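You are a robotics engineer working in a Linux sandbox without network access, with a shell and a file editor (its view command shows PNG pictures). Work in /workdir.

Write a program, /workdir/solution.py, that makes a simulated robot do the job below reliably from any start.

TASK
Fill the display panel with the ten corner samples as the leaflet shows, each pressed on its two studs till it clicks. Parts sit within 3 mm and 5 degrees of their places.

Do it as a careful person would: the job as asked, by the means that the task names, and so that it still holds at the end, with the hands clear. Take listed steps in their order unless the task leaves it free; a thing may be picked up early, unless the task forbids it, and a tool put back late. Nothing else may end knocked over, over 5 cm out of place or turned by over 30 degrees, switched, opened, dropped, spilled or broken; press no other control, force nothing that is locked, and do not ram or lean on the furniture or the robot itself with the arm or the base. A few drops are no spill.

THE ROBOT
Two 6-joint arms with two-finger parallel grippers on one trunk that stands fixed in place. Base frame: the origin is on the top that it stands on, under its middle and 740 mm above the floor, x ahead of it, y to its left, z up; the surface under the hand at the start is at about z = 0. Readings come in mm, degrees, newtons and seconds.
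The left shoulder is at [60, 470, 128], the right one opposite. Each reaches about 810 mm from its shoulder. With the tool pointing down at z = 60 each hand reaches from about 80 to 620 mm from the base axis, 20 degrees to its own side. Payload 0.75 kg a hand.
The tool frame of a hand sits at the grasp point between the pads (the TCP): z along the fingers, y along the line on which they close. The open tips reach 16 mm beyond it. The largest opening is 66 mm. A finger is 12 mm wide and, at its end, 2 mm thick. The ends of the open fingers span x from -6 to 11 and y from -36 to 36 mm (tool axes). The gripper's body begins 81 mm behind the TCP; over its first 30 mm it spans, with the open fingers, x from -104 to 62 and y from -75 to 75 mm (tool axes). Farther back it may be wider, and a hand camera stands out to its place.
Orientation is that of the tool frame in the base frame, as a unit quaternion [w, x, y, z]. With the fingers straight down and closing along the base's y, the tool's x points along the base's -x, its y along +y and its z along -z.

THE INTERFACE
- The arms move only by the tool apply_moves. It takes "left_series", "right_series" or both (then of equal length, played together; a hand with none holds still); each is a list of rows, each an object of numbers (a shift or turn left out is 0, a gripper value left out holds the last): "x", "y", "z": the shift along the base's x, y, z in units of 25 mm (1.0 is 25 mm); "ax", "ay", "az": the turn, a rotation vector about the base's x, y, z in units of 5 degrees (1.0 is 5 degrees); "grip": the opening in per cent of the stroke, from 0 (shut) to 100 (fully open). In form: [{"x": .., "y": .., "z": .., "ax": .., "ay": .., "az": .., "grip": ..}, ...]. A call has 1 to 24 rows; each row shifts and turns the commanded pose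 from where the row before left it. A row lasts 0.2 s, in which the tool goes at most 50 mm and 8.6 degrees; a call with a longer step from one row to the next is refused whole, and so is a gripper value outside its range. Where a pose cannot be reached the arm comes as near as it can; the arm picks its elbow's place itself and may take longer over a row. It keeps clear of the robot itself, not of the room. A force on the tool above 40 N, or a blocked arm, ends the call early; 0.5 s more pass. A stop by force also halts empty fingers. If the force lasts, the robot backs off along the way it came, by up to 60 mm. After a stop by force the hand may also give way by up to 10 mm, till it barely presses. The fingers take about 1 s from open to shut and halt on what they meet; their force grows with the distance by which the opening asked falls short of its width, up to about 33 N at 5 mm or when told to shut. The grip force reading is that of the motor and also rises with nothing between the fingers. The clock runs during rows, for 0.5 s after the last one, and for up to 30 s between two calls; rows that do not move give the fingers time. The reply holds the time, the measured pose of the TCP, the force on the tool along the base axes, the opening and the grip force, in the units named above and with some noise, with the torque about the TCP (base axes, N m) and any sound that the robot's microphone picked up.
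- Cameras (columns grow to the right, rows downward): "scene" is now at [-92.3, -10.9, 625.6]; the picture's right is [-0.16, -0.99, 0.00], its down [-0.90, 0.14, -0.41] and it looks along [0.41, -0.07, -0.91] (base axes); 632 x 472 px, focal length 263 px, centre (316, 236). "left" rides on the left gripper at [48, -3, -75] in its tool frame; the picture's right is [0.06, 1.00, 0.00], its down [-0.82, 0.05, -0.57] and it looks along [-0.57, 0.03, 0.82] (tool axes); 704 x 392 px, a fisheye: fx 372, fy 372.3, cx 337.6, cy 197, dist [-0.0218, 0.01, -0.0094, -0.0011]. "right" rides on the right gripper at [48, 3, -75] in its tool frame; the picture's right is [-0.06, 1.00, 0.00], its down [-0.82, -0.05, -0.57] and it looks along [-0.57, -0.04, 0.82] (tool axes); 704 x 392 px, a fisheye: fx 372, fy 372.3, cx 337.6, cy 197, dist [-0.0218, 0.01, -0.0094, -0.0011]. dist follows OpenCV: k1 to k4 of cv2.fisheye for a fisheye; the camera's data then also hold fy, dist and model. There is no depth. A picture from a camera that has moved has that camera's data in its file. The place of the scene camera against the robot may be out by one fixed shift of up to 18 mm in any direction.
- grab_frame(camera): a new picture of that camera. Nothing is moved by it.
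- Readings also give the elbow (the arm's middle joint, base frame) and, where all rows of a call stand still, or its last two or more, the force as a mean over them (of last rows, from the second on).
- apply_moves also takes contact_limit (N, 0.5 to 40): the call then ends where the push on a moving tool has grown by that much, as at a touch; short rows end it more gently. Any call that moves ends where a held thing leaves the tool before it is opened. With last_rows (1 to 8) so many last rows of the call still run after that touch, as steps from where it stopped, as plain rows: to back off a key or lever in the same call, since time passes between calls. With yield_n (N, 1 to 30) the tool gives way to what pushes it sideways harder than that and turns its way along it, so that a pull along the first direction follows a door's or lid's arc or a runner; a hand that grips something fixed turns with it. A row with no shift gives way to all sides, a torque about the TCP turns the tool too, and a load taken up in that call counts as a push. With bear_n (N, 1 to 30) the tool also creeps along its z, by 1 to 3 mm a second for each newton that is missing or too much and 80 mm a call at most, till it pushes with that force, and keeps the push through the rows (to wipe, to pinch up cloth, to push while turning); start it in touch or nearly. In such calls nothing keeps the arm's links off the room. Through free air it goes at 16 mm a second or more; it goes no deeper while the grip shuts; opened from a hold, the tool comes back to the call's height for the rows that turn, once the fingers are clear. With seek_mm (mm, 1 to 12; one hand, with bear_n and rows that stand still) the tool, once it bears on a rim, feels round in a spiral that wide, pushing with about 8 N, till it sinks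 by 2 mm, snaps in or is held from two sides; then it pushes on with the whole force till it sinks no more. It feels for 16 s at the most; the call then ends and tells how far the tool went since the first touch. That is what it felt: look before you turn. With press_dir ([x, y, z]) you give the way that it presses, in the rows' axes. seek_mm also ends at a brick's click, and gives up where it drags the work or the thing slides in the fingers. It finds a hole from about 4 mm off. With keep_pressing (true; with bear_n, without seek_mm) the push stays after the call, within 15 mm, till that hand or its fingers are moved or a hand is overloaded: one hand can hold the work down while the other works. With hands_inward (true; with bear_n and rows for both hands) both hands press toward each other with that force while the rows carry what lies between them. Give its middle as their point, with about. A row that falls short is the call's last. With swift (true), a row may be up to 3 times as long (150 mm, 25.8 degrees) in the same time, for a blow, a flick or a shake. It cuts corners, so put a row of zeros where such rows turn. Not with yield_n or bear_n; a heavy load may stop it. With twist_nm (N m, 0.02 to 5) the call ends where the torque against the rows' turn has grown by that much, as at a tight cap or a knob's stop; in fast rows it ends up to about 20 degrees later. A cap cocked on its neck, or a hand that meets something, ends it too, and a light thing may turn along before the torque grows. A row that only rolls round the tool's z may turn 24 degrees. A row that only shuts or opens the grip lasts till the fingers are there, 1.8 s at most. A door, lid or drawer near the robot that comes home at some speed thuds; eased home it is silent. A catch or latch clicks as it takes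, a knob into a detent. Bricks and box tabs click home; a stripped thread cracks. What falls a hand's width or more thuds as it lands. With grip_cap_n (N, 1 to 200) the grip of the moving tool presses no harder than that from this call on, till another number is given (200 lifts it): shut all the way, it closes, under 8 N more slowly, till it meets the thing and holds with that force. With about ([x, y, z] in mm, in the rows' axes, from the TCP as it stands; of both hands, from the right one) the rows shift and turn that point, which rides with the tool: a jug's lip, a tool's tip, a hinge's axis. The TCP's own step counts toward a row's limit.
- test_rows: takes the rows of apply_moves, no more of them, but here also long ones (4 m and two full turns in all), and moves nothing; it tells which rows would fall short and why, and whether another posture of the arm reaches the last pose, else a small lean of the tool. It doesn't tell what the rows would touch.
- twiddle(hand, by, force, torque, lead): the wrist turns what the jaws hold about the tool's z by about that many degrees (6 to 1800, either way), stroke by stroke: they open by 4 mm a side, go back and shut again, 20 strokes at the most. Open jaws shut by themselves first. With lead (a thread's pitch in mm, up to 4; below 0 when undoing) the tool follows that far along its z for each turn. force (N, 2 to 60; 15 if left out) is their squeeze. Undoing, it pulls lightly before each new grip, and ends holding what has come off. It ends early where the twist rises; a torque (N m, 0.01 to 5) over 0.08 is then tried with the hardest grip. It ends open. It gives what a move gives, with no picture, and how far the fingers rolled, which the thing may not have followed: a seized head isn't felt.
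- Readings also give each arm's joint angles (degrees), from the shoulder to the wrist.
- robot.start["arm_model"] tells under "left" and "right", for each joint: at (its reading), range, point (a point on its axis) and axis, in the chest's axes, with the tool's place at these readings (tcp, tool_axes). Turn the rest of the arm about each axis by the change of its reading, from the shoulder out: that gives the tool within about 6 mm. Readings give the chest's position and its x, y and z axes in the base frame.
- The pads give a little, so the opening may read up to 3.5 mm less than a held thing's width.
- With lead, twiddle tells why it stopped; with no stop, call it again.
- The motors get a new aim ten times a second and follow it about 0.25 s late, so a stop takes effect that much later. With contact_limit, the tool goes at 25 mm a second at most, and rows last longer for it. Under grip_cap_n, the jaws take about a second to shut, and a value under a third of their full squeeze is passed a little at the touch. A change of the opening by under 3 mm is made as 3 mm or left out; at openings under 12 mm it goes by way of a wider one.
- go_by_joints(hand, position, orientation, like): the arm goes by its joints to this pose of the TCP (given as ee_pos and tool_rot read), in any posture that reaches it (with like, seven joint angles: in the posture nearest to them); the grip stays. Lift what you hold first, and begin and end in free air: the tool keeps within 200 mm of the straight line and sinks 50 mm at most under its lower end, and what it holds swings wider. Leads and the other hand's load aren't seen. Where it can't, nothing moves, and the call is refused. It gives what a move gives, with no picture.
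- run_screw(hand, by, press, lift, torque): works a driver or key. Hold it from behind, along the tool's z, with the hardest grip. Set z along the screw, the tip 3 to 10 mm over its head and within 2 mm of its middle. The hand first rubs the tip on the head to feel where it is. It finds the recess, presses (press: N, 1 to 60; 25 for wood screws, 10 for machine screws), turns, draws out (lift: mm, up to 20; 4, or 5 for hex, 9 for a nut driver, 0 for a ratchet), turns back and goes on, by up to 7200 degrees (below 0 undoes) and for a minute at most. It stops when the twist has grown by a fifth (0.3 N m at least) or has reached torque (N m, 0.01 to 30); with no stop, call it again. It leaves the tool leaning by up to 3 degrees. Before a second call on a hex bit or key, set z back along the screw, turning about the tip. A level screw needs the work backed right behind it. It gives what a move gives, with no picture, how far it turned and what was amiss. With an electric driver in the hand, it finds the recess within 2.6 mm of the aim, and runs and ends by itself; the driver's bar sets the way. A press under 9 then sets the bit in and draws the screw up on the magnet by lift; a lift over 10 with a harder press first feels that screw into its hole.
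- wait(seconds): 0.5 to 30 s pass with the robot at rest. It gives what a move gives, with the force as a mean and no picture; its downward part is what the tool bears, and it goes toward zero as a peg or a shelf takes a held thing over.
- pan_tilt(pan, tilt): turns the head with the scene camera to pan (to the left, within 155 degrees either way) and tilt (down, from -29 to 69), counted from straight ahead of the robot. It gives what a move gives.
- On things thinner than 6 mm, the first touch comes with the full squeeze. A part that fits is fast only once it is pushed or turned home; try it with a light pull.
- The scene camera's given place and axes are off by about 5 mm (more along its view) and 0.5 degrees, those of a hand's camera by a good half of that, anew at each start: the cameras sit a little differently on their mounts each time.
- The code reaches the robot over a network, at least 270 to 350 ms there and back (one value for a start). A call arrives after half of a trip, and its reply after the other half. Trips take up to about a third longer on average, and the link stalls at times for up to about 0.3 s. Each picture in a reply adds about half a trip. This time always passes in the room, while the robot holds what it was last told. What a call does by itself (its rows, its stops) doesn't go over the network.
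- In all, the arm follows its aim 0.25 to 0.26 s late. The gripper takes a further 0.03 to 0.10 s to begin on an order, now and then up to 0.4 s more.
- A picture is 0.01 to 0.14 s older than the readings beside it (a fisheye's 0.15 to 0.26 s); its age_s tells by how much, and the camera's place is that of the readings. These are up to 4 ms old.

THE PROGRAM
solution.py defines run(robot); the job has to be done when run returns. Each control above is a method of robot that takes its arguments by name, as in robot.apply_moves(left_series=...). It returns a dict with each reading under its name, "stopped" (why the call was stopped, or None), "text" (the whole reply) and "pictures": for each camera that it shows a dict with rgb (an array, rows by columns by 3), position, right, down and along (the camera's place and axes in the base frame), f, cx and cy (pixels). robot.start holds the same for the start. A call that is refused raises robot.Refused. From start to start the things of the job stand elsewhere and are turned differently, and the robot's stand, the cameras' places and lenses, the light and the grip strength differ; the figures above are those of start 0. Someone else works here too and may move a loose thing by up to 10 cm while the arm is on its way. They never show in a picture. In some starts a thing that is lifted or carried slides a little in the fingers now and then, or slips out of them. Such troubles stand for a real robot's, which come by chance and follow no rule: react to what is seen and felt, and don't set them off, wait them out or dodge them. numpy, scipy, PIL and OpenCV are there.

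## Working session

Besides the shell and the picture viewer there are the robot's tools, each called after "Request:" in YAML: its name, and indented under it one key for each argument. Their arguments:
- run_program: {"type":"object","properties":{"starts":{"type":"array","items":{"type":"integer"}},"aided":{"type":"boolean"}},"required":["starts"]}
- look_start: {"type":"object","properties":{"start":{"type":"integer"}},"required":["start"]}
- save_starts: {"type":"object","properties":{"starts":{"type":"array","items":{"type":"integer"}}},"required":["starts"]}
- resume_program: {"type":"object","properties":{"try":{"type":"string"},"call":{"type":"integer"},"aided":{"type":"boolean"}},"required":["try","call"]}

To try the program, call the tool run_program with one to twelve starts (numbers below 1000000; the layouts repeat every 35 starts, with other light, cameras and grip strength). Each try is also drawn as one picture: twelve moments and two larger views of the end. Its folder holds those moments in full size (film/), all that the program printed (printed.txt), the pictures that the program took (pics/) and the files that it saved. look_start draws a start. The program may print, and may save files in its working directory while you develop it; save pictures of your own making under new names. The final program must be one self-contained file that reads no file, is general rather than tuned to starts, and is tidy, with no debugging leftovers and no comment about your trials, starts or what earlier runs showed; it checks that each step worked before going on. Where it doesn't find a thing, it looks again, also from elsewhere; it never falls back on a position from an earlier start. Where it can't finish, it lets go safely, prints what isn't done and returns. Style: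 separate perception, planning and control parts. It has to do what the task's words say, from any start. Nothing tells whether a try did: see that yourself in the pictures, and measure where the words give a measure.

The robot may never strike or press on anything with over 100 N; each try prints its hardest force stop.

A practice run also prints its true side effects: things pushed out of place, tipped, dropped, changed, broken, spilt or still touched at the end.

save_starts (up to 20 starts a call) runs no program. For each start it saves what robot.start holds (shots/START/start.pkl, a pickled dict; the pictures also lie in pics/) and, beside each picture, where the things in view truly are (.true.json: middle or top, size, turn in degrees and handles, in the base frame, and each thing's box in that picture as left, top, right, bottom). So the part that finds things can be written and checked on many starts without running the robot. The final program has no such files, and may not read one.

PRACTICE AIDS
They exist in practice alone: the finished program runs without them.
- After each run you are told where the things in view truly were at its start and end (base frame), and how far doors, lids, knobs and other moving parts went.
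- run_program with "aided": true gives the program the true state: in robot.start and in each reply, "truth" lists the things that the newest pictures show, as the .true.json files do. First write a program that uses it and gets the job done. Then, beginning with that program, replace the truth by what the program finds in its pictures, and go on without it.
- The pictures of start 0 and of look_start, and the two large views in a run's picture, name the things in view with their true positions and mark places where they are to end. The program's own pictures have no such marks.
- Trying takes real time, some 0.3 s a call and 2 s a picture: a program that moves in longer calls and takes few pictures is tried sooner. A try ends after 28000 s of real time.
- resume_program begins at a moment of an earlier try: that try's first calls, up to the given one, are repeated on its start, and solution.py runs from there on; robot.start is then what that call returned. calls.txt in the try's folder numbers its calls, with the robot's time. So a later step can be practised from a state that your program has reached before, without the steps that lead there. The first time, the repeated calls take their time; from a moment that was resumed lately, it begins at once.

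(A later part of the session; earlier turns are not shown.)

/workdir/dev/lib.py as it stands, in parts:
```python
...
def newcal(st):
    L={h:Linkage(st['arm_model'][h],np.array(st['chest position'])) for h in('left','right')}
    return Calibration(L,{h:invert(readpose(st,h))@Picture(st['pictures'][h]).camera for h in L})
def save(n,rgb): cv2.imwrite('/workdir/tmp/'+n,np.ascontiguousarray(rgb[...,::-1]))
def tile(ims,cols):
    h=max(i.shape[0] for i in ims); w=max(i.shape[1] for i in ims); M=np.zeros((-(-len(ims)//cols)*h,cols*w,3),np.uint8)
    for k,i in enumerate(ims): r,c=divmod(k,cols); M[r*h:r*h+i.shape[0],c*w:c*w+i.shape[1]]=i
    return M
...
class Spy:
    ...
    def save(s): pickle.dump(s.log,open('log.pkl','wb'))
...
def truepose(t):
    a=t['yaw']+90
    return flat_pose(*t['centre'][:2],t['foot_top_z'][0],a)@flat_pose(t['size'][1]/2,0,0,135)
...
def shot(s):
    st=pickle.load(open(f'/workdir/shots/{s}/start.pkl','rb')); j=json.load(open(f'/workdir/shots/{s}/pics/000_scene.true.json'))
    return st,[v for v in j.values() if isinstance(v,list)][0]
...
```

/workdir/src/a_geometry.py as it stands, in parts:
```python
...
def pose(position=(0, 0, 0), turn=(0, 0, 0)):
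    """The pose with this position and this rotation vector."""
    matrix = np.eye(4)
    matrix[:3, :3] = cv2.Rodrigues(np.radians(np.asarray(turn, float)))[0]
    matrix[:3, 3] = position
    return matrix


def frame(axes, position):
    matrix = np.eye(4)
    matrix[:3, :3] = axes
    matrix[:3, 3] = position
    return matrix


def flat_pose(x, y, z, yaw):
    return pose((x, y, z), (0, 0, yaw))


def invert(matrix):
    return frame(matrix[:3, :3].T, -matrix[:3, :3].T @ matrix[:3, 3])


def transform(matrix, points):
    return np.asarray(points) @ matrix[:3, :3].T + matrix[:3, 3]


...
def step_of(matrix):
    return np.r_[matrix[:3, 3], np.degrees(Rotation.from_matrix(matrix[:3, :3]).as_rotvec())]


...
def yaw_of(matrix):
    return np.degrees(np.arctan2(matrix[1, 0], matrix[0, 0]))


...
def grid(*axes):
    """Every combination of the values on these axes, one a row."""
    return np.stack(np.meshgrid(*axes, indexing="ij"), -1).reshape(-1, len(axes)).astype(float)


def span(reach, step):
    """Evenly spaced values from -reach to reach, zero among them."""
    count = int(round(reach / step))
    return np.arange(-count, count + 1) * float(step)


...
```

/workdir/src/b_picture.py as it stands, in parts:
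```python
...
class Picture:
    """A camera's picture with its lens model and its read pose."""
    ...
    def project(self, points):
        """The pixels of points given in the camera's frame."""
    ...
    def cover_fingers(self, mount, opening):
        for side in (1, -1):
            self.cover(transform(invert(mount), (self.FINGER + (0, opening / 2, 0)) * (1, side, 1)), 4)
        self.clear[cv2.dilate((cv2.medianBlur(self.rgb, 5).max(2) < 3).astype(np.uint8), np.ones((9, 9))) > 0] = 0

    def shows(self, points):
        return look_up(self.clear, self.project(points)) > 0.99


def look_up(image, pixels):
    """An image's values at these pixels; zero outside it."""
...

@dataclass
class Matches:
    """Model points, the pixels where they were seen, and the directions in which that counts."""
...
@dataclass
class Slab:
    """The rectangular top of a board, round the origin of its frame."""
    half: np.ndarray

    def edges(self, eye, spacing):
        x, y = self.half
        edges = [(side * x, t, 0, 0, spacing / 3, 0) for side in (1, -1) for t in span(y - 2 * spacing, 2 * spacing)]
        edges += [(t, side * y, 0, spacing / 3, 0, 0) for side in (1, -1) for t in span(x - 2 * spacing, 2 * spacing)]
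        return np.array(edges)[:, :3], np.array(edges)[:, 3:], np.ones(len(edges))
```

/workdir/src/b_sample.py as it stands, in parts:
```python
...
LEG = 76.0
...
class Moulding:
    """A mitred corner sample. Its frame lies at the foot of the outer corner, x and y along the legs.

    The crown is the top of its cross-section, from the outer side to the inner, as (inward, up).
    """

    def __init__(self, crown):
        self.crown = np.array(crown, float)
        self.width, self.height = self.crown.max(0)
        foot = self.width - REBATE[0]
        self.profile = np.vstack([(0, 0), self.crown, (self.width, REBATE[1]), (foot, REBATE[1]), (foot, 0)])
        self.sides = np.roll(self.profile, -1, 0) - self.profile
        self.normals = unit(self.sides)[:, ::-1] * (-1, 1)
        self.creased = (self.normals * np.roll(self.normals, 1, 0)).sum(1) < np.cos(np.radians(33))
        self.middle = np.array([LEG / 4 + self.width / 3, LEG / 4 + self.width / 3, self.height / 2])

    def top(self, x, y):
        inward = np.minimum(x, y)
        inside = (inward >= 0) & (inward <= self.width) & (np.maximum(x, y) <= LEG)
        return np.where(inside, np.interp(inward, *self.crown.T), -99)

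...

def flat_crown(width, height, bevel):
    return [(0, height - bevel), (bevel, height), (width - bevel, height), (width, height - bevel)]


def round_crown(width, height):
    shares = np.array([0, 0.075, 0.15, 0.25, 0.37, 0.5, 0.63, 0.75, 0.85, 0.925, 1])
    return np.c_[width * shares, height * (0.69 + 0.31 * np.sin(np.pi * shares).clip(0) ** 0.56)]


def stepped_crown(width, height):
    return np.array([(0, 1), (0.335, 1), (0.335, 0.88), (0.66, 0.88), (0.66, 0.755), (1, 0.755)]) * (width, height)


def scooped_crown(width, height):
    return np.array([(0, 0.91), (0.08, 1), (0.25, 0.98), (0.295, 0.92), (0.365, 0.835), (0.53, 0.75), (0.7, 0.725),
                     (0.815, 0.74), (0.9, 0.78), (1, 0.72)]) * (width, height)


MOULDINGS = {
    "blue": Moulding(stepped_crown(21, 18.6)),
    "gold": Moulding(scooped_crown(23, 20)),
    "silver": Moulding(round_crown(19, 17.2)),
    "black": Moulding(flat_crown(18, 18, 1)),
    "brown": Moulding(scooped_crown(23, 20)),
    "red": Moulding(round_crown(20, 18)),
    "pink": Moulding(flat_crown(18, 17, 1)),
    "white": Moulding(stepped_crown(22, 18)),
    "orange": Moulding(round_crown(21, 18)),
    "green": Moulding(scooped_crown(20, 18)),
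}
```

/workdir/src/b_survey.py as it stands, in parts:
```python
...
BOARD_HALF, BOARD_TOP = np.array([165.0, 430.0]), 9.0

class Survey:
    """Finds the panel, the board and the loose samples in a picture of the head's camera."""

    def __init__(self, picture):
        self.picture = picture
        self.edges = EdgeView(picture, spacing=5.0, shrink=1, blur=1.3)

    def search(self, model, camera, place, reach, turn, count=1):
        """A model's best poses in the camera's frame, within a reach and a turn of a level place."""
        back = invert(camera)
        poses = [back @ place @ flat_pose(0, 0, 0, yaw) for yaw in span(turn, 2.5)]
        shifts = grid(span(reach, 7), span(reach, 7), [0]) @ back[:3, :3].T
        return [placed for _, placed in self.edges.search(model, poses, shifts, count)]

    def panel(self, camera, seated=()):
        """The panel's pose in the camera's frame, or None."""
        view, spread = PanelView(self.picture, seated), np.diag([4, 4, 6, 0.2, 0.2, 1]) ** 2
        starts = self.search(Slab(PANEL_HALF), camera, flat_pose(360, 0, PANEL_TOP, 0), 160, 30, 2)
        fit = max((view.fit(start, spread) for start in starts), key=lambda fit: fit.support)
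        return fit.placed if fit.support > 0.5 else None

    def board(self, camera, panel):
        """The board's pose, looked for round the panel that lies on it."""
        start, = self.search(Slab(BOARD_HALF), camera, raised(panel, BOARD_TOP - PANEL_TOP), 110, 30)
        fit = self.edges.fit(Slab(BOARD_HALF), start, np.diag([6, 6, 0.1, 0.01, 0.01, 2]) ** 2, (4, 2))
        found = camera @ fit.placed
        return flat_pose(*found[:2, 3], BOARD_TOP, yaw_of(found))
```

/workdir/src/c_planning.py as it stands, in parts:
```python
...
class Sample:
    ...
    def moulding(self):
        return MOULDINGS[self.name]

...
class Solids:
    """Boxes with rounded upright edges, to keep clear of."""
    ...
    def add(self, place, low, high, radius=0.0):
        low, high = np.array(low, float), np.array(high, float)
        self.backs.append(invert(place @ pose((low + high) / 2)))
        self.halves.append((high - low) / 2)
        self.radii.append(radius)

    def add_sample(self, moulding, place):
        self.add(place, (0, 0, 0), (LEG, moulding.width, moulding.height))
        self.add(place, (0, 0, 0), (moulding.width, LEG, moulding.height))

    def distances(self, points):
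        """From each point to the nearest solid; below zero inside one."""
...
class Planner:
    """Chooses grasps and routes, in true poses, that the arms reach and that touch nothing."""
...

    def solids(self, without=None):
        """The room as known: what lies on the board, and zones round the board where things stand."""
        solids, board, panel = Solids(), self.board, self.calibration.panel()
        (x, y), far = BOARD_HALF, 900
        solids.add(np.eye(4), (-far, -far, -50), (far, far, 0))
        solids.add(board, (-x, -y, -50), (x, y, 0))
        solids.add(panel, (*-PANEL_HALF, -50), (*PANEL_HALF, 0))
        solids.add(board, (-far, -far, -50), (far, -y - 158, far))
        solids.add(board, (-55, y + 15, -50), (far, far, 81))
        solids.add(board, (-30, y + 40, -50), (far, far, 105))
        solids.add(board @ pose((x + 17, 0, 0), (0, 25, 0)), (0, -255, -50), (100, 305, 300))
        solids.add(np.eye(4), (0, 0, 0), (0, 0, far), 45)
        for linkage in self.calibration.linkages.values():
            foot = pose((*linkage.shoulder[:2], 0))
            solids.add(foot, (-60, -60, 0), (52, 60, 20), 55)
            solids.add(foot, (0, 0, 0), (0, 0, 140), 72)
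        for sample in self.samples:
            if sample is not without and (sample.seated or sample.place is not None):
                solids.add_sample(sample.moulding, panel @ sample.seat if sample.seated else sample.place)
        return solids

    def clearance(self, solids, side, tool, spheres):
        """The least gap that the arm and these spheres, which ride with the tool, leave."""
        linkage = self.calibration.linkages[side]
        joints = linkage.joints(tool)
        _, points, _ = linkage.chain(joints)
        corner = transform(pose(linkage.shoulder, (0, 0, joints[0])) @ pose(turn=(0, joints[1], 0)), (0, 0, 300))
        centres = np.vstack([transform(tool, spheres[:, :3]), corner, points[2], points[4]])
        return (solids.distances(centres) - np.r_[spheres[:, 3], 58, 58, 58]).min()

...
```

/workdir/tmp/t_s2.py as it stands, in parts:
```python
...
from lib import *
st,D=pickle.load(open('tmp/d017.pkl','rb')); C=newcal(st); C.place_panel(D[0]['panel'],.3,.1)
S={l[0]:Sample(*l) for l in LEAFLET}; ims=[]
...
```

```bash
cd /workdir; python - <<'E'
s=open('src/b_picture.py').read()
s=s[:s.index('@dataclass\nclass Slab')]+'''class Slab:
    """The rectangular top of a board with a rim, round the origin of its frame."""

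    def __init__(self, half, rim):
        self.rectangles = [half, half - rim]

    def edges(self, eye, spacing):
        edges = []
        for (x, y), side in product(self.rectangles, (1, -1)):
            edges += [(side * x, t, 0, 0, spacing / 3, 0) for t in span(y - 3 * spacing, 3 * spacing)]
            edges += [(t, side * y, 0, spacing / 3, 0, 0) for t in span(x - 3 * spacing, 3 * spacing)]
        return np.array(edges)[:, :3], np.array(edges)[:, 3:], np.ones(len(edges))
'''
open('src/b_picture.py','w').write(s)
s=open('src/b_sample.py').read()
s=s.replace("def __init__(self, crown):\n        self.crown = np.array(crown, float)","def __init__(self, crown, colour):\n        self.crown, self.colour = np.array(crown, float), np.array(colour)")
s=s.replace('''as (inward, up).
''','''as (inward, up).
    The colour is (brightness, red over green, green over blue), as logarithms against the panel's face.
''')
a=s.index('MOULDINGS = {')
s=s[:a]+'''MOULDINGS = {
    "blue": Moulding(stepped_crown(21, 18.6), (-0.71, -0.48, -0.66)),
    "gold": Moulding(scooped_crown(23, 20), (-0.61, 0.23, 0.77)),
    "silver": Moulding(round_crown(19, 17.2), (-0.3, -0.11, -0.11)),
    "black": Moulding(flat_crown(18, 18), (-1.16, -0.04, -0.13)),
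    "brown": Moulding(scooped_crown(23, 20), (-0.67, 0.2, 0.02)),
    "red": Moulding(round_crown(20, 18), (-0.64, 0.96, -0.01)),
    "pink": Moulding(flat_crown(18, 17), (0.23, 0.26, -0.23)),
    "white": Moulding(stepped_crown(22, 18), (0.31, -0.05, -0.08)),
    "orange": Moulding(round_crown(21, 18), (-0.35, 0.48, 0.71)),
    "green": Moulding(scooped_crown(20, 18), (-0.65, -0.6, 0.31)),
}
'''
s=s.replace('''def flat_crown(width, height, bevel):
    return [(0, height - bevel), (bevel, height), (width - bevel, height), (width, height - bevel)]''','''def flat_crown(width, height):
    return [(0, height - 1), (1, height), (width - 1, height), (width, height - 1)]''')
s=s.replace('''    def top(self, x, y):''','''    def face_points(self):
        """Points along the top of both legs."""
        leg = grid(np.arange(14, LEG - 5, 4), self.width * np.array([0.3, 0.5, 0.7]), [self.height - 4])
        return np.r_[leg, leg[:, [1, 0, 2]]]

    def unlikeness(self, colours):
        """How far colours are from this sample's, in units of what light and gloss do to it."""
        spread = np.r_[0.3, 0.05 + 0.16 * np.abs(self.colour[1:])]
        return np.linalg.norm((colours - self.colour) / spread, axis=-1)

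    def top(self, x, y):''')
open('src/b_sample.py','w').write(s)
s=open('src/b_picture.py').read()
s=s.replace('''    def shows(self, points):''','''    def colours(self, points):
        """The colours at points in the camera's frame: brightness, red over green and green over blue."""
        return look_up(self.tone, self.project(points)) @ np.float32([[1 / 3, 1, 0], [1 / 3, -1, 1], [1 / 3, 0, -1]])

    def shows(self, points):''')
open('src/b_picture.py','w').write(s)
s=open('src/b_survey.py').read()
s=s.replace("Slab(PANEL_HALF)","Slab(PANEL_HALF, 5.7)").replace("Slab(BOARD_HALF)","Slab(BOARD_HALF, 8)")
s+='''
    def likenesses(self, points, white):
        """For a map of points: how sure it is that each of them shows each kind of sample."""
        colours = (self.picture.colours(points) - white).astype(np.float32)
        bytes_ = np.clip(colours * (60, 120, 120) + 128, 0, 255).astype(np.uint8)
        ground = (cv2.medianBlur(bytes_, 31) - 128.0) / (60, 120, 120)
        likely = {name: np.exp(-kind.unlikeness(colours) ** 2 / 2) for name, kind in MOULDINGS.items()}
        total = 0.05 + sum(likely.values()) + 8 * np.exp(-(((colours - ground) / (0.1, 0.025, 0.035)) ** 2).sum(2) / 2)
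        return {name: (value / total).astype(np.float32) for name, value in likely.items()}

    @staticmethod
    def corner_peaks(likeness, count):
        """The cells and yaws at which a map looks most like a corner of two legs."""
        offsets = (grid(span(24, 1), span(24, 1)) * CELL).reshape(49, 49, 2)
        yaws, scores = np.arange(0, 360, 15), []
        for yaw in yaws:
            x, y = (offsets @ flat_pose(0, 0, 0, yaw)[:2, :2] + CORNER_MIDDLE).transpose(2, 0, 1)
            legs = [(np.abs(b - 10) < 7) & (a > 12) & (a < LEG - 2) for a, b in ((x, y), (y, x))]
            gap = ndimage.distance_transform_edt(~(legs[0] | legs[1])) * CELL
            first, second, ring = (cv2.filter2D(likeness, -1, (mask / mask.sum()).astype(np.float32))
                                   for mask in (*legs, (gap > 12) & (gap < 24)))
            scores.append(np.sqrt(np.maximum(first * second, 0)) - ring)
        best, turn = np.max(scores, 0), np.argmax(scores, 0)
        cells = np.argwhere(best == ndimage.maximum_filter(best, 9))
        cells = cells[np.argsort(-best[tuple(cells.T)])[:count]]
        return [(best[tuple(cell)], cell, yaws[turn[tuple(cell)]]) for cell in cells]

    def samples(self, camera, board, panel, names):
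        """For each name, the places where that sample may lie, the most likely first, with their merits."""
        back = invert(camera)
        white = np.median(self.picture.colours(transform(back @ panel, grid(span(140, 10), span(120, 10), [0]))), 0)
        xs, ys = np.arange(-360, 240, CELL), span(600, CELL)
        cells = grid(xs, ys, [9]).reshape(len(xs), len(ys), 3)
        likenesses, found = self.likenesses(transform(back @ board, cells), white), {}
        for name in names:
            moulding, found[name] = MOULDINGS[name], []
            for likeness, cell, yaw in self.corner_peaks(likenesses[name], 3):
                place = board @ flat_pose(*cells[tuple(cell)][:2], 0, yaw) @ pose((-CORNER_MIDDLE, -CORNER_MIDDLE, 0))
                poses = [back @ moulding.turned(place, turn) for turn in span(15, 5)]
                (fit, placed), = self.edges.search(moulding, poses, grid(span(12, 2), span(12, 2), [0]) @ back[:3, :3].T)
                colour = np.median(self.picture.colours(transform(placed, moulding.face_points())), 0) - white
                found[name].append((likeness, fit, moulding.unlikeness(colour), camera @ placed))
        return found
'''
s=s.replace("9.0\n\n\nclass Survey","9.0\nCELL, CORNER_MIDDLE = 3.0, 26.0\n\n\nclass Survey")
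open('src/b_survey.py','w').write(s)
s=open('src/b_sample.py').read()
s=s.replace('''    def face_points(self):''','''    def turned(self, place, yaw):
        return place @ flat_pose(*self.middle, yaw) @ pose(-self.middle)

    def face_points(self):''')
open('src/b_sample.py','w').write(s)
E
cat > tmp/t_sc3.py <<'E'
import sys; sys.path.insert(0,'/workdir/dev')
from lib import *
out=[]; R=[]
for s in range(int(sys.argv[1]),80,2):
    st,T=shot(s); T={t['name'].split()[0]:t for t in T}; p=Picture(st['pictures']['scene'])
    V=Survey(p); pl=V.panel(p.camera)
    if pl is None: print(s,'no panel'); continue
    tp=T['display']['centre']; true=flat_pose(*tp[:2],25,0); cam=true@invert(pl); b=V.board(cam,true); t1=time.time()
    F=V.samples(cam,b,true,MOULDINGS); t2=time.time()
    out.append(np.r_[step_of(invert(true)@b)[[0,1,5]],t2-t1])
    for n,c in F.items():
        m=MOULDINGS[n]; tp=truepose(T[n])
        for k,(a,e,u,P) in enumerate(c): R.append((s,n,k,a,e,u,np.linalg.norm((transform(P,m.middle)-transform(tp,m.middle))[:2]),abs((yaw_of(P)-yaw_of(tp)+180)%360-180)))
out=np.array(out); print(out.mean(0),out.std(0),out.min(0),out.max(0),sep='\n')
pickle.dump(R,open(f'tmp/r{sys.argv[1]}.pkl','wb'))
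E
cat > tmp/t_sc4.py <<'E'
import pickle,numpy as np; np.set_printoptions(precision=2,suppress=True,linewidth=200)
R=pickle.load(open('tmp/r0.pkl','rb'))+pickle.load(open('tmp/r1.pkl','rb'))
for n in dict.fromkeys(r[1] for r in R):
    A=np.array([(r[0],*r[2:]) for r in R if r[1]==n]); ok=(A[:,5]<15)&(A[:,6]<15); G=A[ok]; B=A[A[:,5]>35]
    print(f'{n:7} first ok',(G[:,1]==0).sum(),'any',len(set(G[:,0])),'good min',G[:,2:4].min(0),'med',np.median(G[:,2:5],0),'max u,err',G[:,4:].max(0),'| bad max',B[:,2:4].max(0), 'best bad sum %.2f worst good sum %.2f'%((B[:,2]+2*B[:,3]).max(),(G[:,2]+2*G[:,3]).min()))
    for s in sorted(set(A[:,0])-set(G[G[:,1]==0][:,0])): print('    ',A[A[:,0]==s].round(2).tolist())
E
OMP_NUM_THREADS=1 timeout 560 python tmp/t_sc3.py 0 > tmp/o1.txt & OMP_NUM_THREADS=1 timeout 560 python tmp/t_sc3.py 1; wait; cat tmp/o1.txt; python tmp/t_sc4.py
```

```text
[-0.23  0.23 -0.02  3.66]
[0.16 1.24 0.03 1.  ]
[-0.43 -0.92 -0.08  2.74]
[0.13 7.49 0.06 5.24]
[-0.16  0.06 -0.02  4.16]
[0.21 0.44 0.03 1.03]
[-0.47 -0.81 -0.08  2.68]
[0.34 1.66 0.04 5.29]
blue    first ok 80 any 80 good min [0.85 0.41] med [0.93 0.45 0.29] max u,err [0.95 4.69 5.04] | bad max [0.  0.4] best bad sum 0.80 worst good sum 1.75
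gold    first ok 74 any 78 good min [0.57 0.42] med [0.76 0.5  0.57] max u,err [2.45 4.6  4.99] | bad max [0.71 0.39] best bad sum 1.42 worst good sum 1.56
     [[7.0, 0.0, 0.71, 0.35, 1.66, 176.35, 145.99], [7.0, 1.0, 0.71, 0.48, 0.24, 1.12, 0.99], [7.0, 2.0, 0.5, 0.2, 1.17, 127.57, 24.01]]
     [[21.0, 0.0, 0.57, 0.26, 1.46, 180.32, 146.99], [21.0, 1.0, 0.57, 0.54, 2.45, 1.32, 3.01], [21.0, 2.0, 0.57, 0.19, 1.45, 203.69, 56.99]]
     [[26.0, 0.0, 0.57, 0.21, 0.97, 194.77, 57.05], [26.0, 1.0, 0.56, 0.33, 1.36, 183.39, 152.05], [26.0, 2.0, 0.47, 0.23, 1.2, 194.21, 27.95]]
     [[56.0, 0.0, 0.62, 0.24, 1.05, 211.15, 52.03], [56.0, 1.0, 0.59, 0.52, 2.05, 1.99, 2.97], [56.0, 2.0, 0.57, 0.35, 0.92, 184.59, 152.03]]
     [[61.0, 0.0, 0.66, 0.23, 0.76, 201.4, 107.01], [61.0, 1.0, 0.61, 0.55, 0.93, 1.38, 2.99], [61.0, 2.0, 0.57, 0.33, 1.01, 183.65, 152.01]]
     [[75.0, 0.0, 0.59, 0.23, 1.25, 205.86, 57.06], [75.0, 1.0, 0.55, 0.34, 1.15, 181.22, 152.06], [75.0, 2.0, 0.47, 0.2, 2.69, 285.39, 152.94]]
silver  first ok 64 any 69 good min [0.41 0.29] med [0.67 0.38 0.74] max u,err [ 2.96 13.84  8.98] | bad max [0.6 0.4] best bad sum 1.26 worst good sum 1.08
     [[10.0, 0.0, 0.59, 0.23, 1.17, 60.22, 95.96], [10.0, 1.0, 0.46, 0.36, 1.23, 564.31, 35.96], [10.0, 2.0, 0.45, 0.24, 1.42, 653.51, 24.04]]
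     [[13.0, 0.0, 0.54, 0.22, 0.91, 39.29, 87.01], [13.0, 1.0, 0.5, 0.31, 1.17, 304.03, 37.99], [13.0, 2.0, 0.49, 0.3, 1.44, 237.52, 142.99]]
     [[17.0, 0.0, 0.55, 0.39, 0.63, 2.18, 15.05], [17.0, 1.0, 0.51, 0.22, 3.29, 30.33, 74.95], [17.0, 2.0, 0.42, 0.2, 2.78, 247.07, 165.05]]
     [[21.0, 0.0, 0.54, 0.31, 1.11, 272.72, 119.01], [21.0, 1.0, 0.49, 0.18, 1.58, 769.02, 95.99], [21.0, 2.0, 0.46, 0.31, 0.58, 5.16, 0.99]]
     [[22.0, 0.0, 0.52, 0.32, 1.43, 211.47, 28.01], [22.0, 1.0, 0.5, 0.36, 1.01, 600.35, 151.99], [22.0, 2.0, 0.5, 0.33, 1.12, 341.57, 76.99]]
     [[23.0, 0.0, 0.51, 0.28, 4.12, 45.41, 86.08], [23.0, 1.0, 0.48, 0.37, 0.67, 2.82, 3.92], [23.0, 2.0, 0.45, 0.28, 1.64, 192.97, 21.08]]
     [[28.0, 0.0, 0.55, 0.25, 0.69, 1084.71, 134.04], [28.0, 1.0, 0.52, 0.2, 15.64, 1113.74, 149.04], [28.0, 2.0, 0.5, 0.16, 1.8, 1071.98, 14.04]]
     [[30.0, 0.0, 0.55, 0.28, 1.65, 186.14, 124.01], [30.0, 1.0, 0.4, 0.2, 0.87, 953.94, 169.01], [30.0, 2.0, 0.37, 0.24, 1.55, 363.31, 35.99]]
     [[45.0, 0.0, 0.58, 0.25, 0.81, 57.08, 90.98], [45.0, 1.0, 0.47, 0.37, 1.11, 562.99, 35.98], [45.0, 2.0, 0.41, 0.27, 3.37, 213.9, 25.98]]
     [[47.0, 0.0, 0.49, 0.28, 1.54, 217.51, 115.05], [47.0, 1.0, 0.48, 0.38, 1.01, 7.56, 4.95], [47.0, 2.0, 0.48, 0.37, 1.08, 617.01, 59.95]]
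     [[48.0, 0.0, 0.54, 0.21, 1.99, 45.56, 92.04], [48.0, 1.0, 0.54, 0.15, 3.27, 1069.56, 177.96], [48.0, 2.0, 0.48, 0.32, 1.45, 1032.65, 157.96]]
     [[54.0, 0.0, 0.58, 0.28, 1.21, 816.62, 67.02], [54.0, 1.0, 0.45, 0.34, 1.78, 786.78, 27.98], [54.0, 2.0, 0.45, 0.34, 1.19, 8.17, 2.02]]
     [[57.0, 0.0, 0.52, 0.29, 1.3, 209.1, 23.03], [57.0, 1.0, 0.52, 0.34, 1.12, 342.19, 61.97], [57.0, 2.0, 0.51, 0.34, 1.02, 600.29, 151.97]]
     [[58.0, 0.0, 0.54, 0.27, 4.32, 48.44, 85.99], [58.0, 1.0, 0.5, 0.39, 0.45, 4.55, 0.99], [58.0, 2.0, 0.44, 0.21, 1.17, 882.97, 110.99]]
     [[60.0, 0.0, 0.61, 0.22, 0.68, 31.67, 85.97], [60.0, 1.0, 0.45, 0.22, 1.07, 246.31, 30.97], [60.0, 2.0, 0.45, 0.18, 1.2, 880.68, 169.03]]
     [[69.0, 0.0, 0.48, 0.17, 1.11, 792.92, 62.97], [69.0, 1.0, 0.47, 0.2, 5.56, 64.5, 92.97], [69.0, 2.0, 0.45, 0.22, 1.09, 898.58, 127.97]]
black   first ok 52 any 77 good min [0.59 0.38] med [0.75 0.43 0.25] max u,err [1.33 2.57 4.06] | bad max [0.84 0.39] best bad sum 1.46 worst good sum 1.36
     [[2.0, 0.0, 0.72, 0.28, 1.27, 150.16, 78.92], [2.0, 1.0, 0.71, 0.43, 0.25, 2.09, 3.92], [2.0, 2.0, 0.69, 0.28, 0.99, 495.65, 46.08]]
     [[3.0, 0.0, 0.73, 0.32, 0.78, 498.14, 46.02], [3.0, 1.0, 0.65, 0.4, 0.96, 1.96, 3.98], [3.0, 2.0, 0.62, 0.27, 0.99, 406.26, 66.02]]
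     [[4.0, 0.0, 0.77, 0.26, 1.14, 137.23, 73.92], [4.0, 1.0, 0.74, 0.44, 0.33, 2.21, 3.92], [4.0, 2.0, 0.72, 0.27, 1.46, 500.6, 46.08]]
     [[5.0, 0.0, 0.73, 0.24, 0.86, 132.35, 88.95], [5.0, 1.0, 0.71, 0.32, 0.53, 496.4, 46.05], [5.0, 2.0, 0.67, 0.42, 0.22, 2.1, 3.95]]
     [[12.0, 0.0, 0.72, 0.31, 0.64, 496.36, 46.03], [12.0, 1.0, 0.71, 0.25, 0.94, 616.23, 101.03], [12.0, 2.0, 0.64, 0.41, 0.29, 0.86, 1.03]]
     [[14.0, 0.0, 0.74, 0.31, 0.46, 496.92, 45.97], [14.0, 1.0, 0.69, 0.25, 1.05, 148.62, 74.03], [14.0, 2.0, 0.65, 0.42, 0.25, 0.29, 0.97]]
     [[15.0, 0.0, 0.75, 0.24, 1.21, 138.55, 78.99], [15.0, 1.0, 0.7, 0.44, 0.38, 1.31, 1.01], [15.0, 2.0, 0.66, 0.36, 1.54, 245.58, 91.01]]
     [[24.0, 0.0, 0.78, 0.21, 0.61, 150.03, 18.0], [24.0, 1.0, 0.77, 0.43, 0.25, 0.62, 2.0], [24.0, 2.0, 0.67, 0.29, 1.03, 491.29, 138.0]]
     [[29.0, 0.0, 0.78, 0.27, 1.22, 530.97, 76.02], [29.0, 1.0, 0.74, 0.45, 0.25, 0.88, 1.02], [29.0, 2.0, 0.65, 0.29, 0.95, 495.72, 46.02]]
     [[31.0, 0.0, 0.68, 0.25, 1.55, 484.0, 135.04], [31.0, 1.0, 0.65, 0.39, 0.07, 1.81, 0.04], [31.0, 2.0, 0.64, 0.24, 0.92, 120.9, 5.04]]
     [[33.0, 0.0, 0.75, 0.25, 1.56, 122.72, 88.97], [33.0, 1.0, 0.73, 0.27, 1.15, 503.4, 46.03], [33.0, 2.0, 0.66, 0.38, 0.29, 1.53, 1.03]]
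     [[34.0, 0.0, 0.75, 0.31, 0.84, 656.31, 81.0], [34.0, 1.0, 0.71, 0.28, 1.13, 501.0, 56.0], [34.0, 2.0, 0.69, 0.4, 0.26, 1.22, 4.0]]
     [[37.0, 0.0, 0.75, 0.28, 1.13, 505.19, 46.01], [37.0, 1.0, 0.64, 0.41, 0.77, 1.08, 3.99], [37.0, 2.0, 0.59, 0.27, 0.79, 408.38, 61.01]]
     [[38.0, 0.0, 0.82, 0.3, 0.88, 610.35, 80.99], [38.0, 1.0, 0.72, 0.45, 0.25, 1.34, 0.99], [38.0, 2.0, 0.68, 0.28, 0.95, 497.39, 45.99]]
     [[43.0, 0.0, 0.84, 0.28, 1.31, 636.7, 81.01], [43.0, 1.0, 0.68, 0.3, 0.87, 497.14, 46.01], [43.0, 2.0, 0.61, 0.18, 1.47, 903.18, 1.01]]
     [[45.0, 0.0, 0.71, 0.31, 1.11, 504.56, 46.02], [45.0, 1.0, 0.67, 0.44, 0.41, 1.44, 1.02], [45.0, 2.0, 0.62, 0.26, 1.52, 146.01, 73.98]]
     [[46.0, 0.0, 0.68, 0.31, 0.95, 497.25, 46.02], [46.0, 1.0, 0.67, 0.25, 1.1, 581.86, 76.02], [46.0, 2.0, 0.59, 0.38, 0.3, 0.86, 1.02]]
     [[47.0, 0.0, 0.73, 0.32, 0.55, 497.57, 46.05], [47.0, 1.0, 0.71, 0.27, 1.31, 147.92, 73.95], [47.0, 2.0, 0.69, 0.39, 0.33, 0.73, 1.05]]
     [[51.0, 0.0, 0.71, 0.25, 1.49, 133.59, 73.99], [51.0, 1.0, 0.67, 0.19, 0.67, 462.87, 81.01], [51.0, 2.0, 0.64, 0.22, 0.71, 526.0, 101.01]]
     [[52.0, 0.0, 0.74, 0.32, 0.68, 495.47, 46.01], [52.0, 1.0, 0.7, 0.45, 0.11, 1.75, 1.01], [52.0, 2.0, 0.57, 0.25, 0.55, 406.99, 56.01]]
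     [[53.0, 0.0, 0.83, 0.31, 0.99, 645.89, 96.01], [53.0, 1.0, 0.81, 0.44, 0.26, 0.66, 1.01], [53.0, 2.0, 0.7, 0.29, 0.92, 497.37, 46.01]]
     [[61.0, 0.0, 0.72, 0.32, 0.44, 497.16, 46.01], [61.0, 1.0, 0.67, 0.42, 0.48, 0.52, 1.01], [61.0, 2.0, 0.64, 0.25, 0.47, 405.55, 66.01]]
     [[65.0, 0.0, 0.74, 0.25, 1.65, 162.28, 73.98], [65.0, 1.0, 0.74, 0.24, 1.47, 504.91, 76.02], [65.0, 2.0, 0.67, 0.28, 1.39, 497.32, 46.02]]
     [[67.0, 0.0, 0.71, 0.27, 0.72, 497.34, 126.95], [67.0, 1.0, 0.67, 0.23, 1.03, 612.83, 81.95], [67.0, 2.0, 0.64, 0.45, 0.22, 0.58, 3.05]]
     [[71.0, 0.0, 0.69, 0.29, 0.72, 496.42, 46.0], [71.0, 1.0, 0.67, 0.39, 1.83, 237.51, 111.0], [71.0, 2.0, 0.66, 0.44, 0.46, 0.41, 1.0]]
     [[73.0, 0.0, 0.68, 0.28, 0.73, 507.49, 51.03], [73.0, 1.0, 0.63, 0.39, 0.15, 1.32, 3.97], [73.0, 2.0, 0.59, 0.27, 0.16, 18.56, 1.03]]
     [[74.0, 0.0, 0.75, 0.26, 1.38, 504.23, 46.05], [74.0, 1.0, 0.7, 0.44, 0.21, 2.08, 3.95], [74.0, 2.0, 0.64, 0.26, 1.06, 553.16, 96.05]]
     [[76.0, 0.0, 0.69, 0.29, 0.86, 406.42, 66.06], [76.0, 1.0, 0.66, 0.3, 0.97, 496.29, 46.06], [76.0, 2.0, 0.61, 0.42, 1.33, 0.62, 1.06]]
brown   first ok 78 any 80 good min [0.47 0.39] med [0.74 0.46 0.61] max u,err [2.24 5.2  8.94] | bad max [0.55 0.38] best bad sum 1.18 worst good sum 1.25
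     [[7.0, 0.0, 0.5, 0.26, 1.6, 41.83, 171.01], [7.0, 1.0, 0.47, 0.48, 1.67, 2.36, 1.01], [7.0, 2.0, 0.43, 0.14, 3.0, 384.68, 33.99]]
     [[77.0, 0.0, 0.48, 0.17, 2.71, 44.73, 156.06], [77.0, 1.0, 0.47, 0.39, 1.62, 4.15, 8.94], [77.0, 2.0, 0.41, 0.34, 2.79, 336.1, 91.06]]
red     first ok 80 any 80 good min [0.75 0.52] med [0.91 0.56 0.48] max u,err [0.95 4.14 7.  ] | bad max [0.46 0.53] best bad sum 1.08 worst good sum 1.87
pink    first ok 80 any 80 good min [0.75 0.43] med [0.94 0.46 0.4 ] max u,err [1.86 3.42 4.92] | bad max [0.46 0.55] best bad sum 1.18 worst good sum 1.63
white   first ok 79 any 79 good min [0.76 0.33] med [0.86 0.36 0.18] max u,err [0.78 7.39 5.98] | bad max [0.77 0.41] best bad sum 1.54 worst good sum 1.46
     [[61.0, 0.0, 0.68, 0.36, 0.98, 551.55, 147.01], [61.0, 1.0, 0.61, 0.32, 1.3, 483.62, 127.99], [61.0, 2.0, 0.58, 0.32, 0.39, 443.55, 147.01]]
orange  first ok 79 any 80 good min [0.45 0.28] med [0.86 0.54 0.43] max u,err [ 2.38 12.66  5.98] | bad max [0.46 0.58] best bad sum 1.26 worst good sum 1.04
     [[39.0, 0.0, 0.5, 0.39, 0.93, 22.81, 107.98], [39.0, 1.0, 0.49, 0.33, 1.12, 4.55, 2.98], [39.0, 2.0, 0.24, 0.38, 3.9, 58.3, 67.02]]
green   first ok 80 any 80 good min [0.81 0.45] med [0.91 0.48 0.44] max u,err [1.18 5.68 4.  ] | bad max [0.44 0.34] best bad sum 0.95 worst good sum 1.76
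```

```bash
cd /workdir; python - <<'E'
s=open('src/b_survey.py').read()
s=s[:s.index('    def likenesses')]
s+='''    def likenesses(self, points, white, names):
        """For a map of points: how much more each is like a sample than like the ground round it."""
        colours = (self.picture.colours(points) - white).astype(np.float32)
        scale = np.float32([60, 120, 120])
        ground = (cv2.medianBlur(np.clip(colours * scale + 128, 0, 255).astype(np.uint8), 31) - np.float32(128)) / scale
        other = 0.08 + 4 * np.exp(-(((colours - ground) / np.float32([0.1, 0.025, 0.035])) ** 2).sum(2) / 2)
        for name in names:
            like = np.exp(-MOULDINGS[name].unlikeness(colours) ** 2 / 2)
            yield name, (like / (like + other)).astype(np.float32)

    @staticmethod
    def corner_peaks(likeness, free, count):
        """The cells and yaws at which a map looks most like two legs with nothing alike round them."""
        inside = np.array([(10, 10), (30, 10), (48, 10), (66, 10), (10, 30), (10, 48), (10, 66)])
        around = np.array([(45, -18), (-18, 45), (42, 42), (70, 38), (38, 70), (95, 10), (10, 95)])
        pad, (rows, columns) = 30, likeness.shape
        padded, yaws, scores = np.pad(cv2.GaussianBlur(likeness, (0, 0), 1.3), pad), np.arange(0, 360, 15), []
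        for yaw in yaws:
            offsets = (np.r_[inside, around] - CORNER_MIDDLE) @ flat_pose(0, 0, 0, -yaw)[:2, :2] / CELL + pad
            values = np.array([padded[a:a + rows, b:b + columns] for a, b in np.round(offsets).astype(int)])
            legs, ring = values[:len(inside)], values[len(inside):]
            scores.append(0.7 * (legs.mean(0) - ring.mean(0)) + 0.3 * (legs.min(0) - ring.max(0)))
        best, turn = np.max(scores, 0) * free, np.argmax(scores, 0)
        cells = np.argwhere((best == ndimage.maximum_filter(best, 7)) & (best > max(0.08, 0.4 * best.max())))
        cells = cells[np.argsort(-best[tuple(cells.T)])[:count]]
        return [(best[tuple(cell)], tuple(cell), yaws[turn[tuple(cell)]]) for cell in cells]

    def samples(self, camera, board, panel, names, is_free):
        """Where these samples may lie: (merit, name, place), the surest first."""
        back = invert(camera)
        white = np.median(self.picture.colours(transform(back @ panel, grid(span(140, 10), span(120, 10), [0]))), 0)
        xs, ys = np.arange(-360, 260, CELL), span(600, CELL)
        cells = grid(xs, ys, [9]).reshape(len(xs), len(ys), 3)
        free = is_free(transform(board, cells).reshape(-1, 3)).reshape(cells.shape[:2])
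        shifts, found = grid(span(12, 2), span(12, 2), [0]) @ back[:3, :3].T, []
        for name, likeness in self.likenesses(transform(back @ board, cells), white, names):
            moulding = MOULDINGS[name]
            for shape, cell, yaw in self.corner_peaks(likeness, free, 8):
                place = board @ flat_pose(*cells[cell][:2], 0, yaw) @ pose((-CORNER_MIDDLE, -CORNER_MIDDLE, 0))
                poses = [back @ moulding.turned(place, turn) for turn in span(12, 6)]
                (edges, placed), = self.edges.search(moulding, poses, shifts)
                colour = np.median(self.picture.colours(transform(placed, moulding.face_points())), 0) - white
                found.append((edges + 0.3 * shape - 0.03 * moulding.unlikeness(colour), name, camera @ placed))
        return sorted(found, key=lambda sighting: -sighting[0])
'''
open('src/b_survey.py','w').write(s)
s=open('src/c_planning.py').read()
a=s.index('    def solids(self, without=None):'); b=s.index('    def clearance(')
s=s[:a]+'''    def room(self):
        """The zones round the board where things stand, and the robot's own feet."""
        solids, board = Solids(), self.board
        (x, y), far = BOARD_HALF, 900
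        solids.add(board, (-far, -far, -50), (far, -y - 158, far))
        solids.add(board, (-55, y + 15, -50), (far, far, 81))
        solids.add(board, (-30, y + 40, -50), (far, far, 105))
        solids.add(board @ pose((x + 17, 0, 0), (0, 25, 0)), (0, -255, -50), (100, 305, 300))
        solids.add(np.eye(4), (0, 0, 0), (0, 0, far), 45)
        for linkage in self.calibration.linkages.values():
            foot = pose((*linkage.shoulder[:2], 0))
            solids.add(foot, (-60, -60, 0), (52, 60, 20), 55)
            solids.add(foot, (0, 0, 0), (0, 0, 140), 72)
        return solids

    def solids(self, without=None):
        """The room with the table, the board, the panel and the samples."""
        solids, panel = self.room(), self.calibration.panel()
        solids.add(np.eye(4), (-900, -900, -50), (900, 900, 0))
        solids.add(self.board, (*-BOARD_HALF, -50), (*BOARD_HALF, 0))
        solids.add(panel, (*-PANEL_HALF, -50), (*PANEL_HALF, 0))
        for sample in self.samples:
            if sample is not without and (sample.seated or sample.place is not None):
                solids.add_sample(sample.moulding, panel @ sample.seat if sample.seated else sample.place)
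        return solids

'''+s[b:]
open('src/c_planning.py','w').write(s)
E
cat > tmp/t_sc3.py <<'E'
import sys; sys.path.insert(0,'/workdir/dev')
from lib import *
out=[]; R=[]
for s in range(int(sys.argv[1]),80,2):
    st,T=shot(s); T={t['name'].split()[0]:t for t in T}; p=Picture(st['pictures']['scene'])
    V=Survey(p); pl=V.panel(p.camera)
    if pl is None: print(s,'no panel'); continue
    tp=T['display']['centre']; true=flat_pose(*tp[:2],25,0); cam=true@invert(pl); b=V.board(cam,true); t1=time.time()
    P=Planner(newcal(st),[]); P.board=b; room=P.room()
    F=V.samples(cam,b,true,MOULDINGS,lambda q:room.distances(q)>5); t2=time.time()
    out.append(t2-t1); seen={}
    for mer,n,Q in F:
        m=MOULDINGS[n]; tp=truepose(T[n]); mid=transform(Q,m.middle)
        take=n not in seen and all(np.linalg.norm(mid-q)>30 for q in seen.values())
        if take: seen[n]=mid
        R.append((s,n,take,mer,np.linalg.norm((mid-transform(tp,m.middle))[:2]),abs((yaw_of(Q)-yaw_of(tp)+180)%360-180),*mid[:2]))
print('time',np.mean(out))
pickle.dump(R,open(f'tmp/r{sys.argv[1]}.pkl','wb'))
E
cat > tmp/t_sc4.py <<'E'
import pickle,numpy as np; np.set_printoptions(precision=2,suppress=True,linewidth=200)
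R=pickle.load(open('tmp/r0.pkl','rb'))+pickle.load(open('tmp/r1.pkl','rb'))
for n in dict.fromkeys(r[1] for r in R):
    A=np.array([(r[0],*r[2:]) for r in R if r[1]==n]); ok=(A[:,3]<15)&(A[:,4]<16); G=A[ok]; B=A[A[:,3]>35]; G1=G[G[:,1]==1]
    print(f'{n:7} taken ok',len(G1),'any',len(set(G[:,0])),'merit',np.percentile(G1[:,2],[0,50]),'err',G1[:,3:5].max(0),'bad max',B[:,2].max().round(2) if len(B) else None,end=' ')
    for s in sorted(set(A[:,0])-set(G1[:,0]))[:8]: print(A[(A[:,0]==s)&(A[:,1]==1)][:,[0,2,3,5,6]].round(2).astype(float).ravel(),G[G[:,0]==s][:1,2],end=' ')
    print()
E
OMP_NUM_THREADS=1 timeout 560 python tmp/t_sc3.py 0 > tmp/o1.txt & OMP_NUM_THREADS=1 timeout 560 python tmp/t_sc3.py 1; wait; cat tmp/o1.txt; python tmp/t_sc4.py
```

```text
time 0.8289260029792785
time 0.8271130800247193
red     taken ok 80 any 80 merit [0.74 0.8 ] err [3.69 9.  ] bad max 0.45 
orange  taken ok 78 any 80 merit [0.51 0.77] err [12.66  6.98] bad max 0.65 [  39.      0.51   33.11  515.52 -341.59] [0.41] [  74.      0.42   33.91  509.55 -340.98] [0.36] 
pink    taken ok 80 any 80 merit [0.58 0.72] err [3.62 5.94] bad max 0.44 
gold    taken ok 80 any 80 merit [0.55 0.71] err [3.71 4.06] bad max 0.56 
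green   taken ok 80 any 80 merit [0.66 0.72] err [6.75 5.01] bad max 0.46 
blue    taken ok 80 any 80 merit [0.67 0.71] err [4.87 5.04] bad max 0.45 
brown   taken ok 80 any 80 merit [0.51 0.64] err [5.88 4.95] bad max 0.41 
black   taken ok 79 any 79 merit [0.5  0.62] err [4.04 5.  ] bad max 0.52 [  46.      0.39  633.22  241.23 -383.66] [] 
silver  taken ok 78 any 78 merit [0.41 0.54] err [12.13  9.08] bad max 0.55 [  22.      0.47  341.81  218.81 -188.48] [] [  57.      0.44  341.88  218.65 -188.58] [] 
white   taken ok 80 any 80 merit [0.49 0.62] err [9.26 4.  ] bad max 0.46 
```

```bash
cd /workdir; cat > tmp/v1.py <<'E'
import sys; sys.path.insert(0,'/workdir/dev')
from lib import *
ims=[]
for s,n in((39,'orange'),(74,'orange'),(46,'black'),(22,'silver'),(57,'silver')):
    st,T=shot(s); t=[t for t in T if t['name'].startswith(n)][0]; a,b,c,d=t['box']; x,y=(a+c)//2,(b+d)//2; print(s,t)
    ims.append(cv2.resize(st['pictures']['scene']['rgb'][y-35:y+35,x-40:x+40],None,fx=5,fy=5,interpolation=cv2.INTER_CUBIC))
save('m0.png',tile(ims,5))
E
OMP_NUM_THREADS=1 timeout 100 python tmp/v1.py
```

```text
39 {'name': 'orange corner sample', 'centre': [521.0, -311.0, 17.0], 'size': [107.0, 69.0, 18.0], 'yaw': -163.0, 'tilt': 9, 'foot_top_z': [-2.0, 37.0], 'box': [411, 155, 441, 182]}
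74 {'name': 'orange corner sample', 'centre': [521.0, -311.0, 17.0], 'size': [107.0, 69.0, 18.0], 'yaw': -163.0, 'tilt': 9, 'foot_top_z': [-2.0, 37.0], 'box': [412, 193, 440, 217]}
46 {'name': 'black corner sample', 'centre': [464.0, 210.0, 18.0], 'size': [107.0, 66.0, 18.0], 'yaw': -89.0, 'tilt': 0, 'foot_top_z': [9.0, 27.0], 'box': [204, 177, 246, 200]}
22 {'name': 'silver corner sample', 'centre': [499.0, -383.0, 18.0], 'size': [107.0, 67.0, 17.0], 'yaw': -17.0, 'tilt': 0, 'foot_top_z': [9.0, 26.0], 'box': [425, 152, 452, 183]}
57 {'name': 'silver corner sample', 'centre': [499.0, -383.0, 18.0], 'size': [107.0, 67.0, 17.0], 'yaw': -17.0, 'tilt': 0, 'foot_top_z': [9.0, 26.0], 'box': [426, 154, 452, 185]}
```

View /workdir/tmp/m0.png

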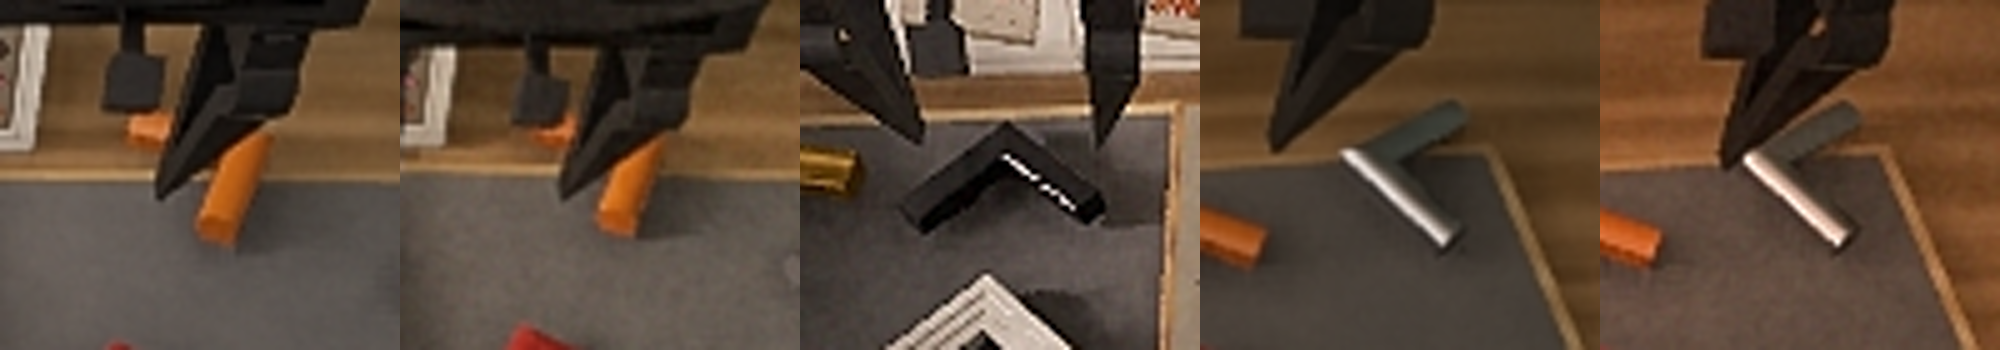

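```bash
cd /workdir; python - <<'E'
s=open('src/b_sample.py').read()
s=s.replace("def __init__(self, crown, colour):\n        self.crown, self.colour = np.array(crown, float), np.array(colour)","def __init__(self, crown, colour, gloss=0.3):\n        self.crown, self.colour = np.array(crown, float), np.array(colour)\n        self.spread = np.r_[gloss, 0.05 + 0.16 * np.abs(self.colour[1:])]")
s=s.replace("        spread = np.r_[0.3, 0.05 + 0.16 * np.abs(self.colour[1:])]\n","").replace("/ spread, axis=-1","/ self.spread, axis=-1")
s=s.replace("(-0.3, -0.11, -0.11))","(-0.25, -0.10, -0.11), gloss=0.5)").replace("(-1.16, -0.04, -0.13))","(-1.25, -0.04, -0.13), gloss=0.4)")
open('src/b_sample.py','w').write(s)
s=open('src/b_survey.py').read()
s=s.replace("max(0.08, 0.4 * best.max())","max(0.06, 0.3 * best.max())").replace("free, 8)","free, 12)")
open('src/b_survey.py','w').write(s)
E
OMP_NUM_THREADS=1 timeout 560 python tmp/t_sc3.py 0 > tmp/o1.txt & OMP_NUM_THREADS=1 timeout 560 python tmp/t_sc3.py 1; wait; python tmp/t_sc4.py
cat > tmp/t_s3.py <<'E'
import sys; sys.path.insert(0,'/workdir/dev')
from lib import *
st,D=pickle.load(open('tmp/d017.pkl','rb')); W={}
for k,d in enumerate(D):
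    if d['tag'] not in('cal','view','pre'): continue
    p=Picture(d['data']); p.cover_fingers(d['mount'],d['width'])
    if d['tag']=='cal':
        Q=transform(invert(d['camera'])@d['panel'],grid(span(140,10),span(120,10),[0])); W[d['side']]=np.median(p.colours(Q[p.shows(Q)]),0); print(d['side'],W[d['side']]); continue
    m=MOULDINGS[d['name']]; Q=transform(invert(d['camera'])@d['place'],m.face_points()); c=np.median(p.colours(Q[p.shows(Q)]),0)-W[d['side']]
    if d['tag']=='view': print(d['name'],c,c-m.colour,m.unlikeness(c).round(1),sorted((round(float(x.unlikeness(c)),1),n) for n,x in MOULDINGS.items())[:2])
E
OMP_NUM_THREADS=1 timeout 100 python tmp/t_s3.py
```

```text
time 1.5448757529258728
red     taken ok 80 any 80 merit [0.74 0.8 ] err [3.69 9.  ] bad max 0.45 
orange  taken ok 78 any 80 merit [0.51 0.77] err [12.66  6.98] bad max 0.65 [  39.      0.51   33.11  515.52 -341.59] [0.41] [  74.      0.42   33.91  509.55 -340.98] [0.36] 
pink    taken ok 80 any 80 merit [0.58 0.72] err [3.62 5.94] bad max 0.44 
gold    taken ok 80 any 80 merit [0.55 0.71] err [3.71 4.06] bad max 0.56 
green   taken ok 80 any 80 merit [0.66 0.72] err [6.75 5.01] bad max 0.46 
blue    taken ok 80 any 80 merit [0.67 0.71] err [4.87 5.04] bad max 0.45 
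brown   taken ok 80 any 80 merit [0.51 0.64] err [5.88 4.95] bad max 0.41 
black   taken ok 80 any 80 merit [0.48 0.63] err [4.04 5.  ] bad max 0.53 
silver  taken ok 75 any 80 merit [0.43 0.55] err [13.14 15.05] bad max 0.6 [  45.      0.45  198.4   475.16 -179.61] [0.36] [  56.      0.47  270.26  219.13 -190.31] [0.43] [  60.      0.43  292.22  230.9  -186.94] [0.43] [  65.      0.43  182.16  474.4  -175.63] [0.37] [ 75.     0.48 612.84 228.51 146.43] [0.45] 
white   taken ok 80 any 80 merit [0.49 0.62] err [9.26 4.  ] bad max 0.46 
left [4.98 0.1  0.15]
left [5.04 0.09 0.13]
left [4.96 0.1  0.14]
right [4.93 0.14 0.17]
right [4.99 0.14 0.16]
right [4.96 0.14 0.17]
blue [-0.68 -0.2  -0.49] [0.03 0.28 0.17] 2.5 [(2.5, 'blue'), (5.9, 'silver')]
gold [-1.04  0.23  0.86] [-0.43  0.    0.09] 1.5 [(1.5, 'gold'), (3.1, 'orange')]
silver [-0.32 -0.13 -0.09] [-0.07 -0.03  0.02] 0.6 [(0.6, 'silver'), (2.5, 'white')]
black [-1.02 -0.01 -0.11] [0.23 0.03 0.02] 0.9 [(0.9, 'black'), (2.1, 'silver')]
brown [-0.8   0.26  0.09] [-0.13  0.06  0.07] 1.5 [(1.5, 'brown'), (4.0, 'gold')]
red [-0.78  0.93 -0.01] [-0.14 -0.03 -0.  ] 0.5 [(0.5, 'red'), (5.8, 'orange')]
pink [ 0.29  0.21 -0.22] [ 0.06 -0.05  0.01] 0.6 [(0.6, 'pink'), (5.1, 'silver')]
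white [ 0.25 -0.06 -0.1 ] [-0.06 -0.01 -0.02] 0.4 [(0.4, 'white'), (1.2, 'silver')]
orange [-0.53  0.47  0.65] [-0.18 -0.01 -0.06] 0.7 [(0.7, 'orange'), (2.8, 'gold')]
green [-0.79 -0.59  0.3 ] [-0.14  0.01 -0.01] 0.5 [(0.5, 'green'), (6.2, 'blue')]
```

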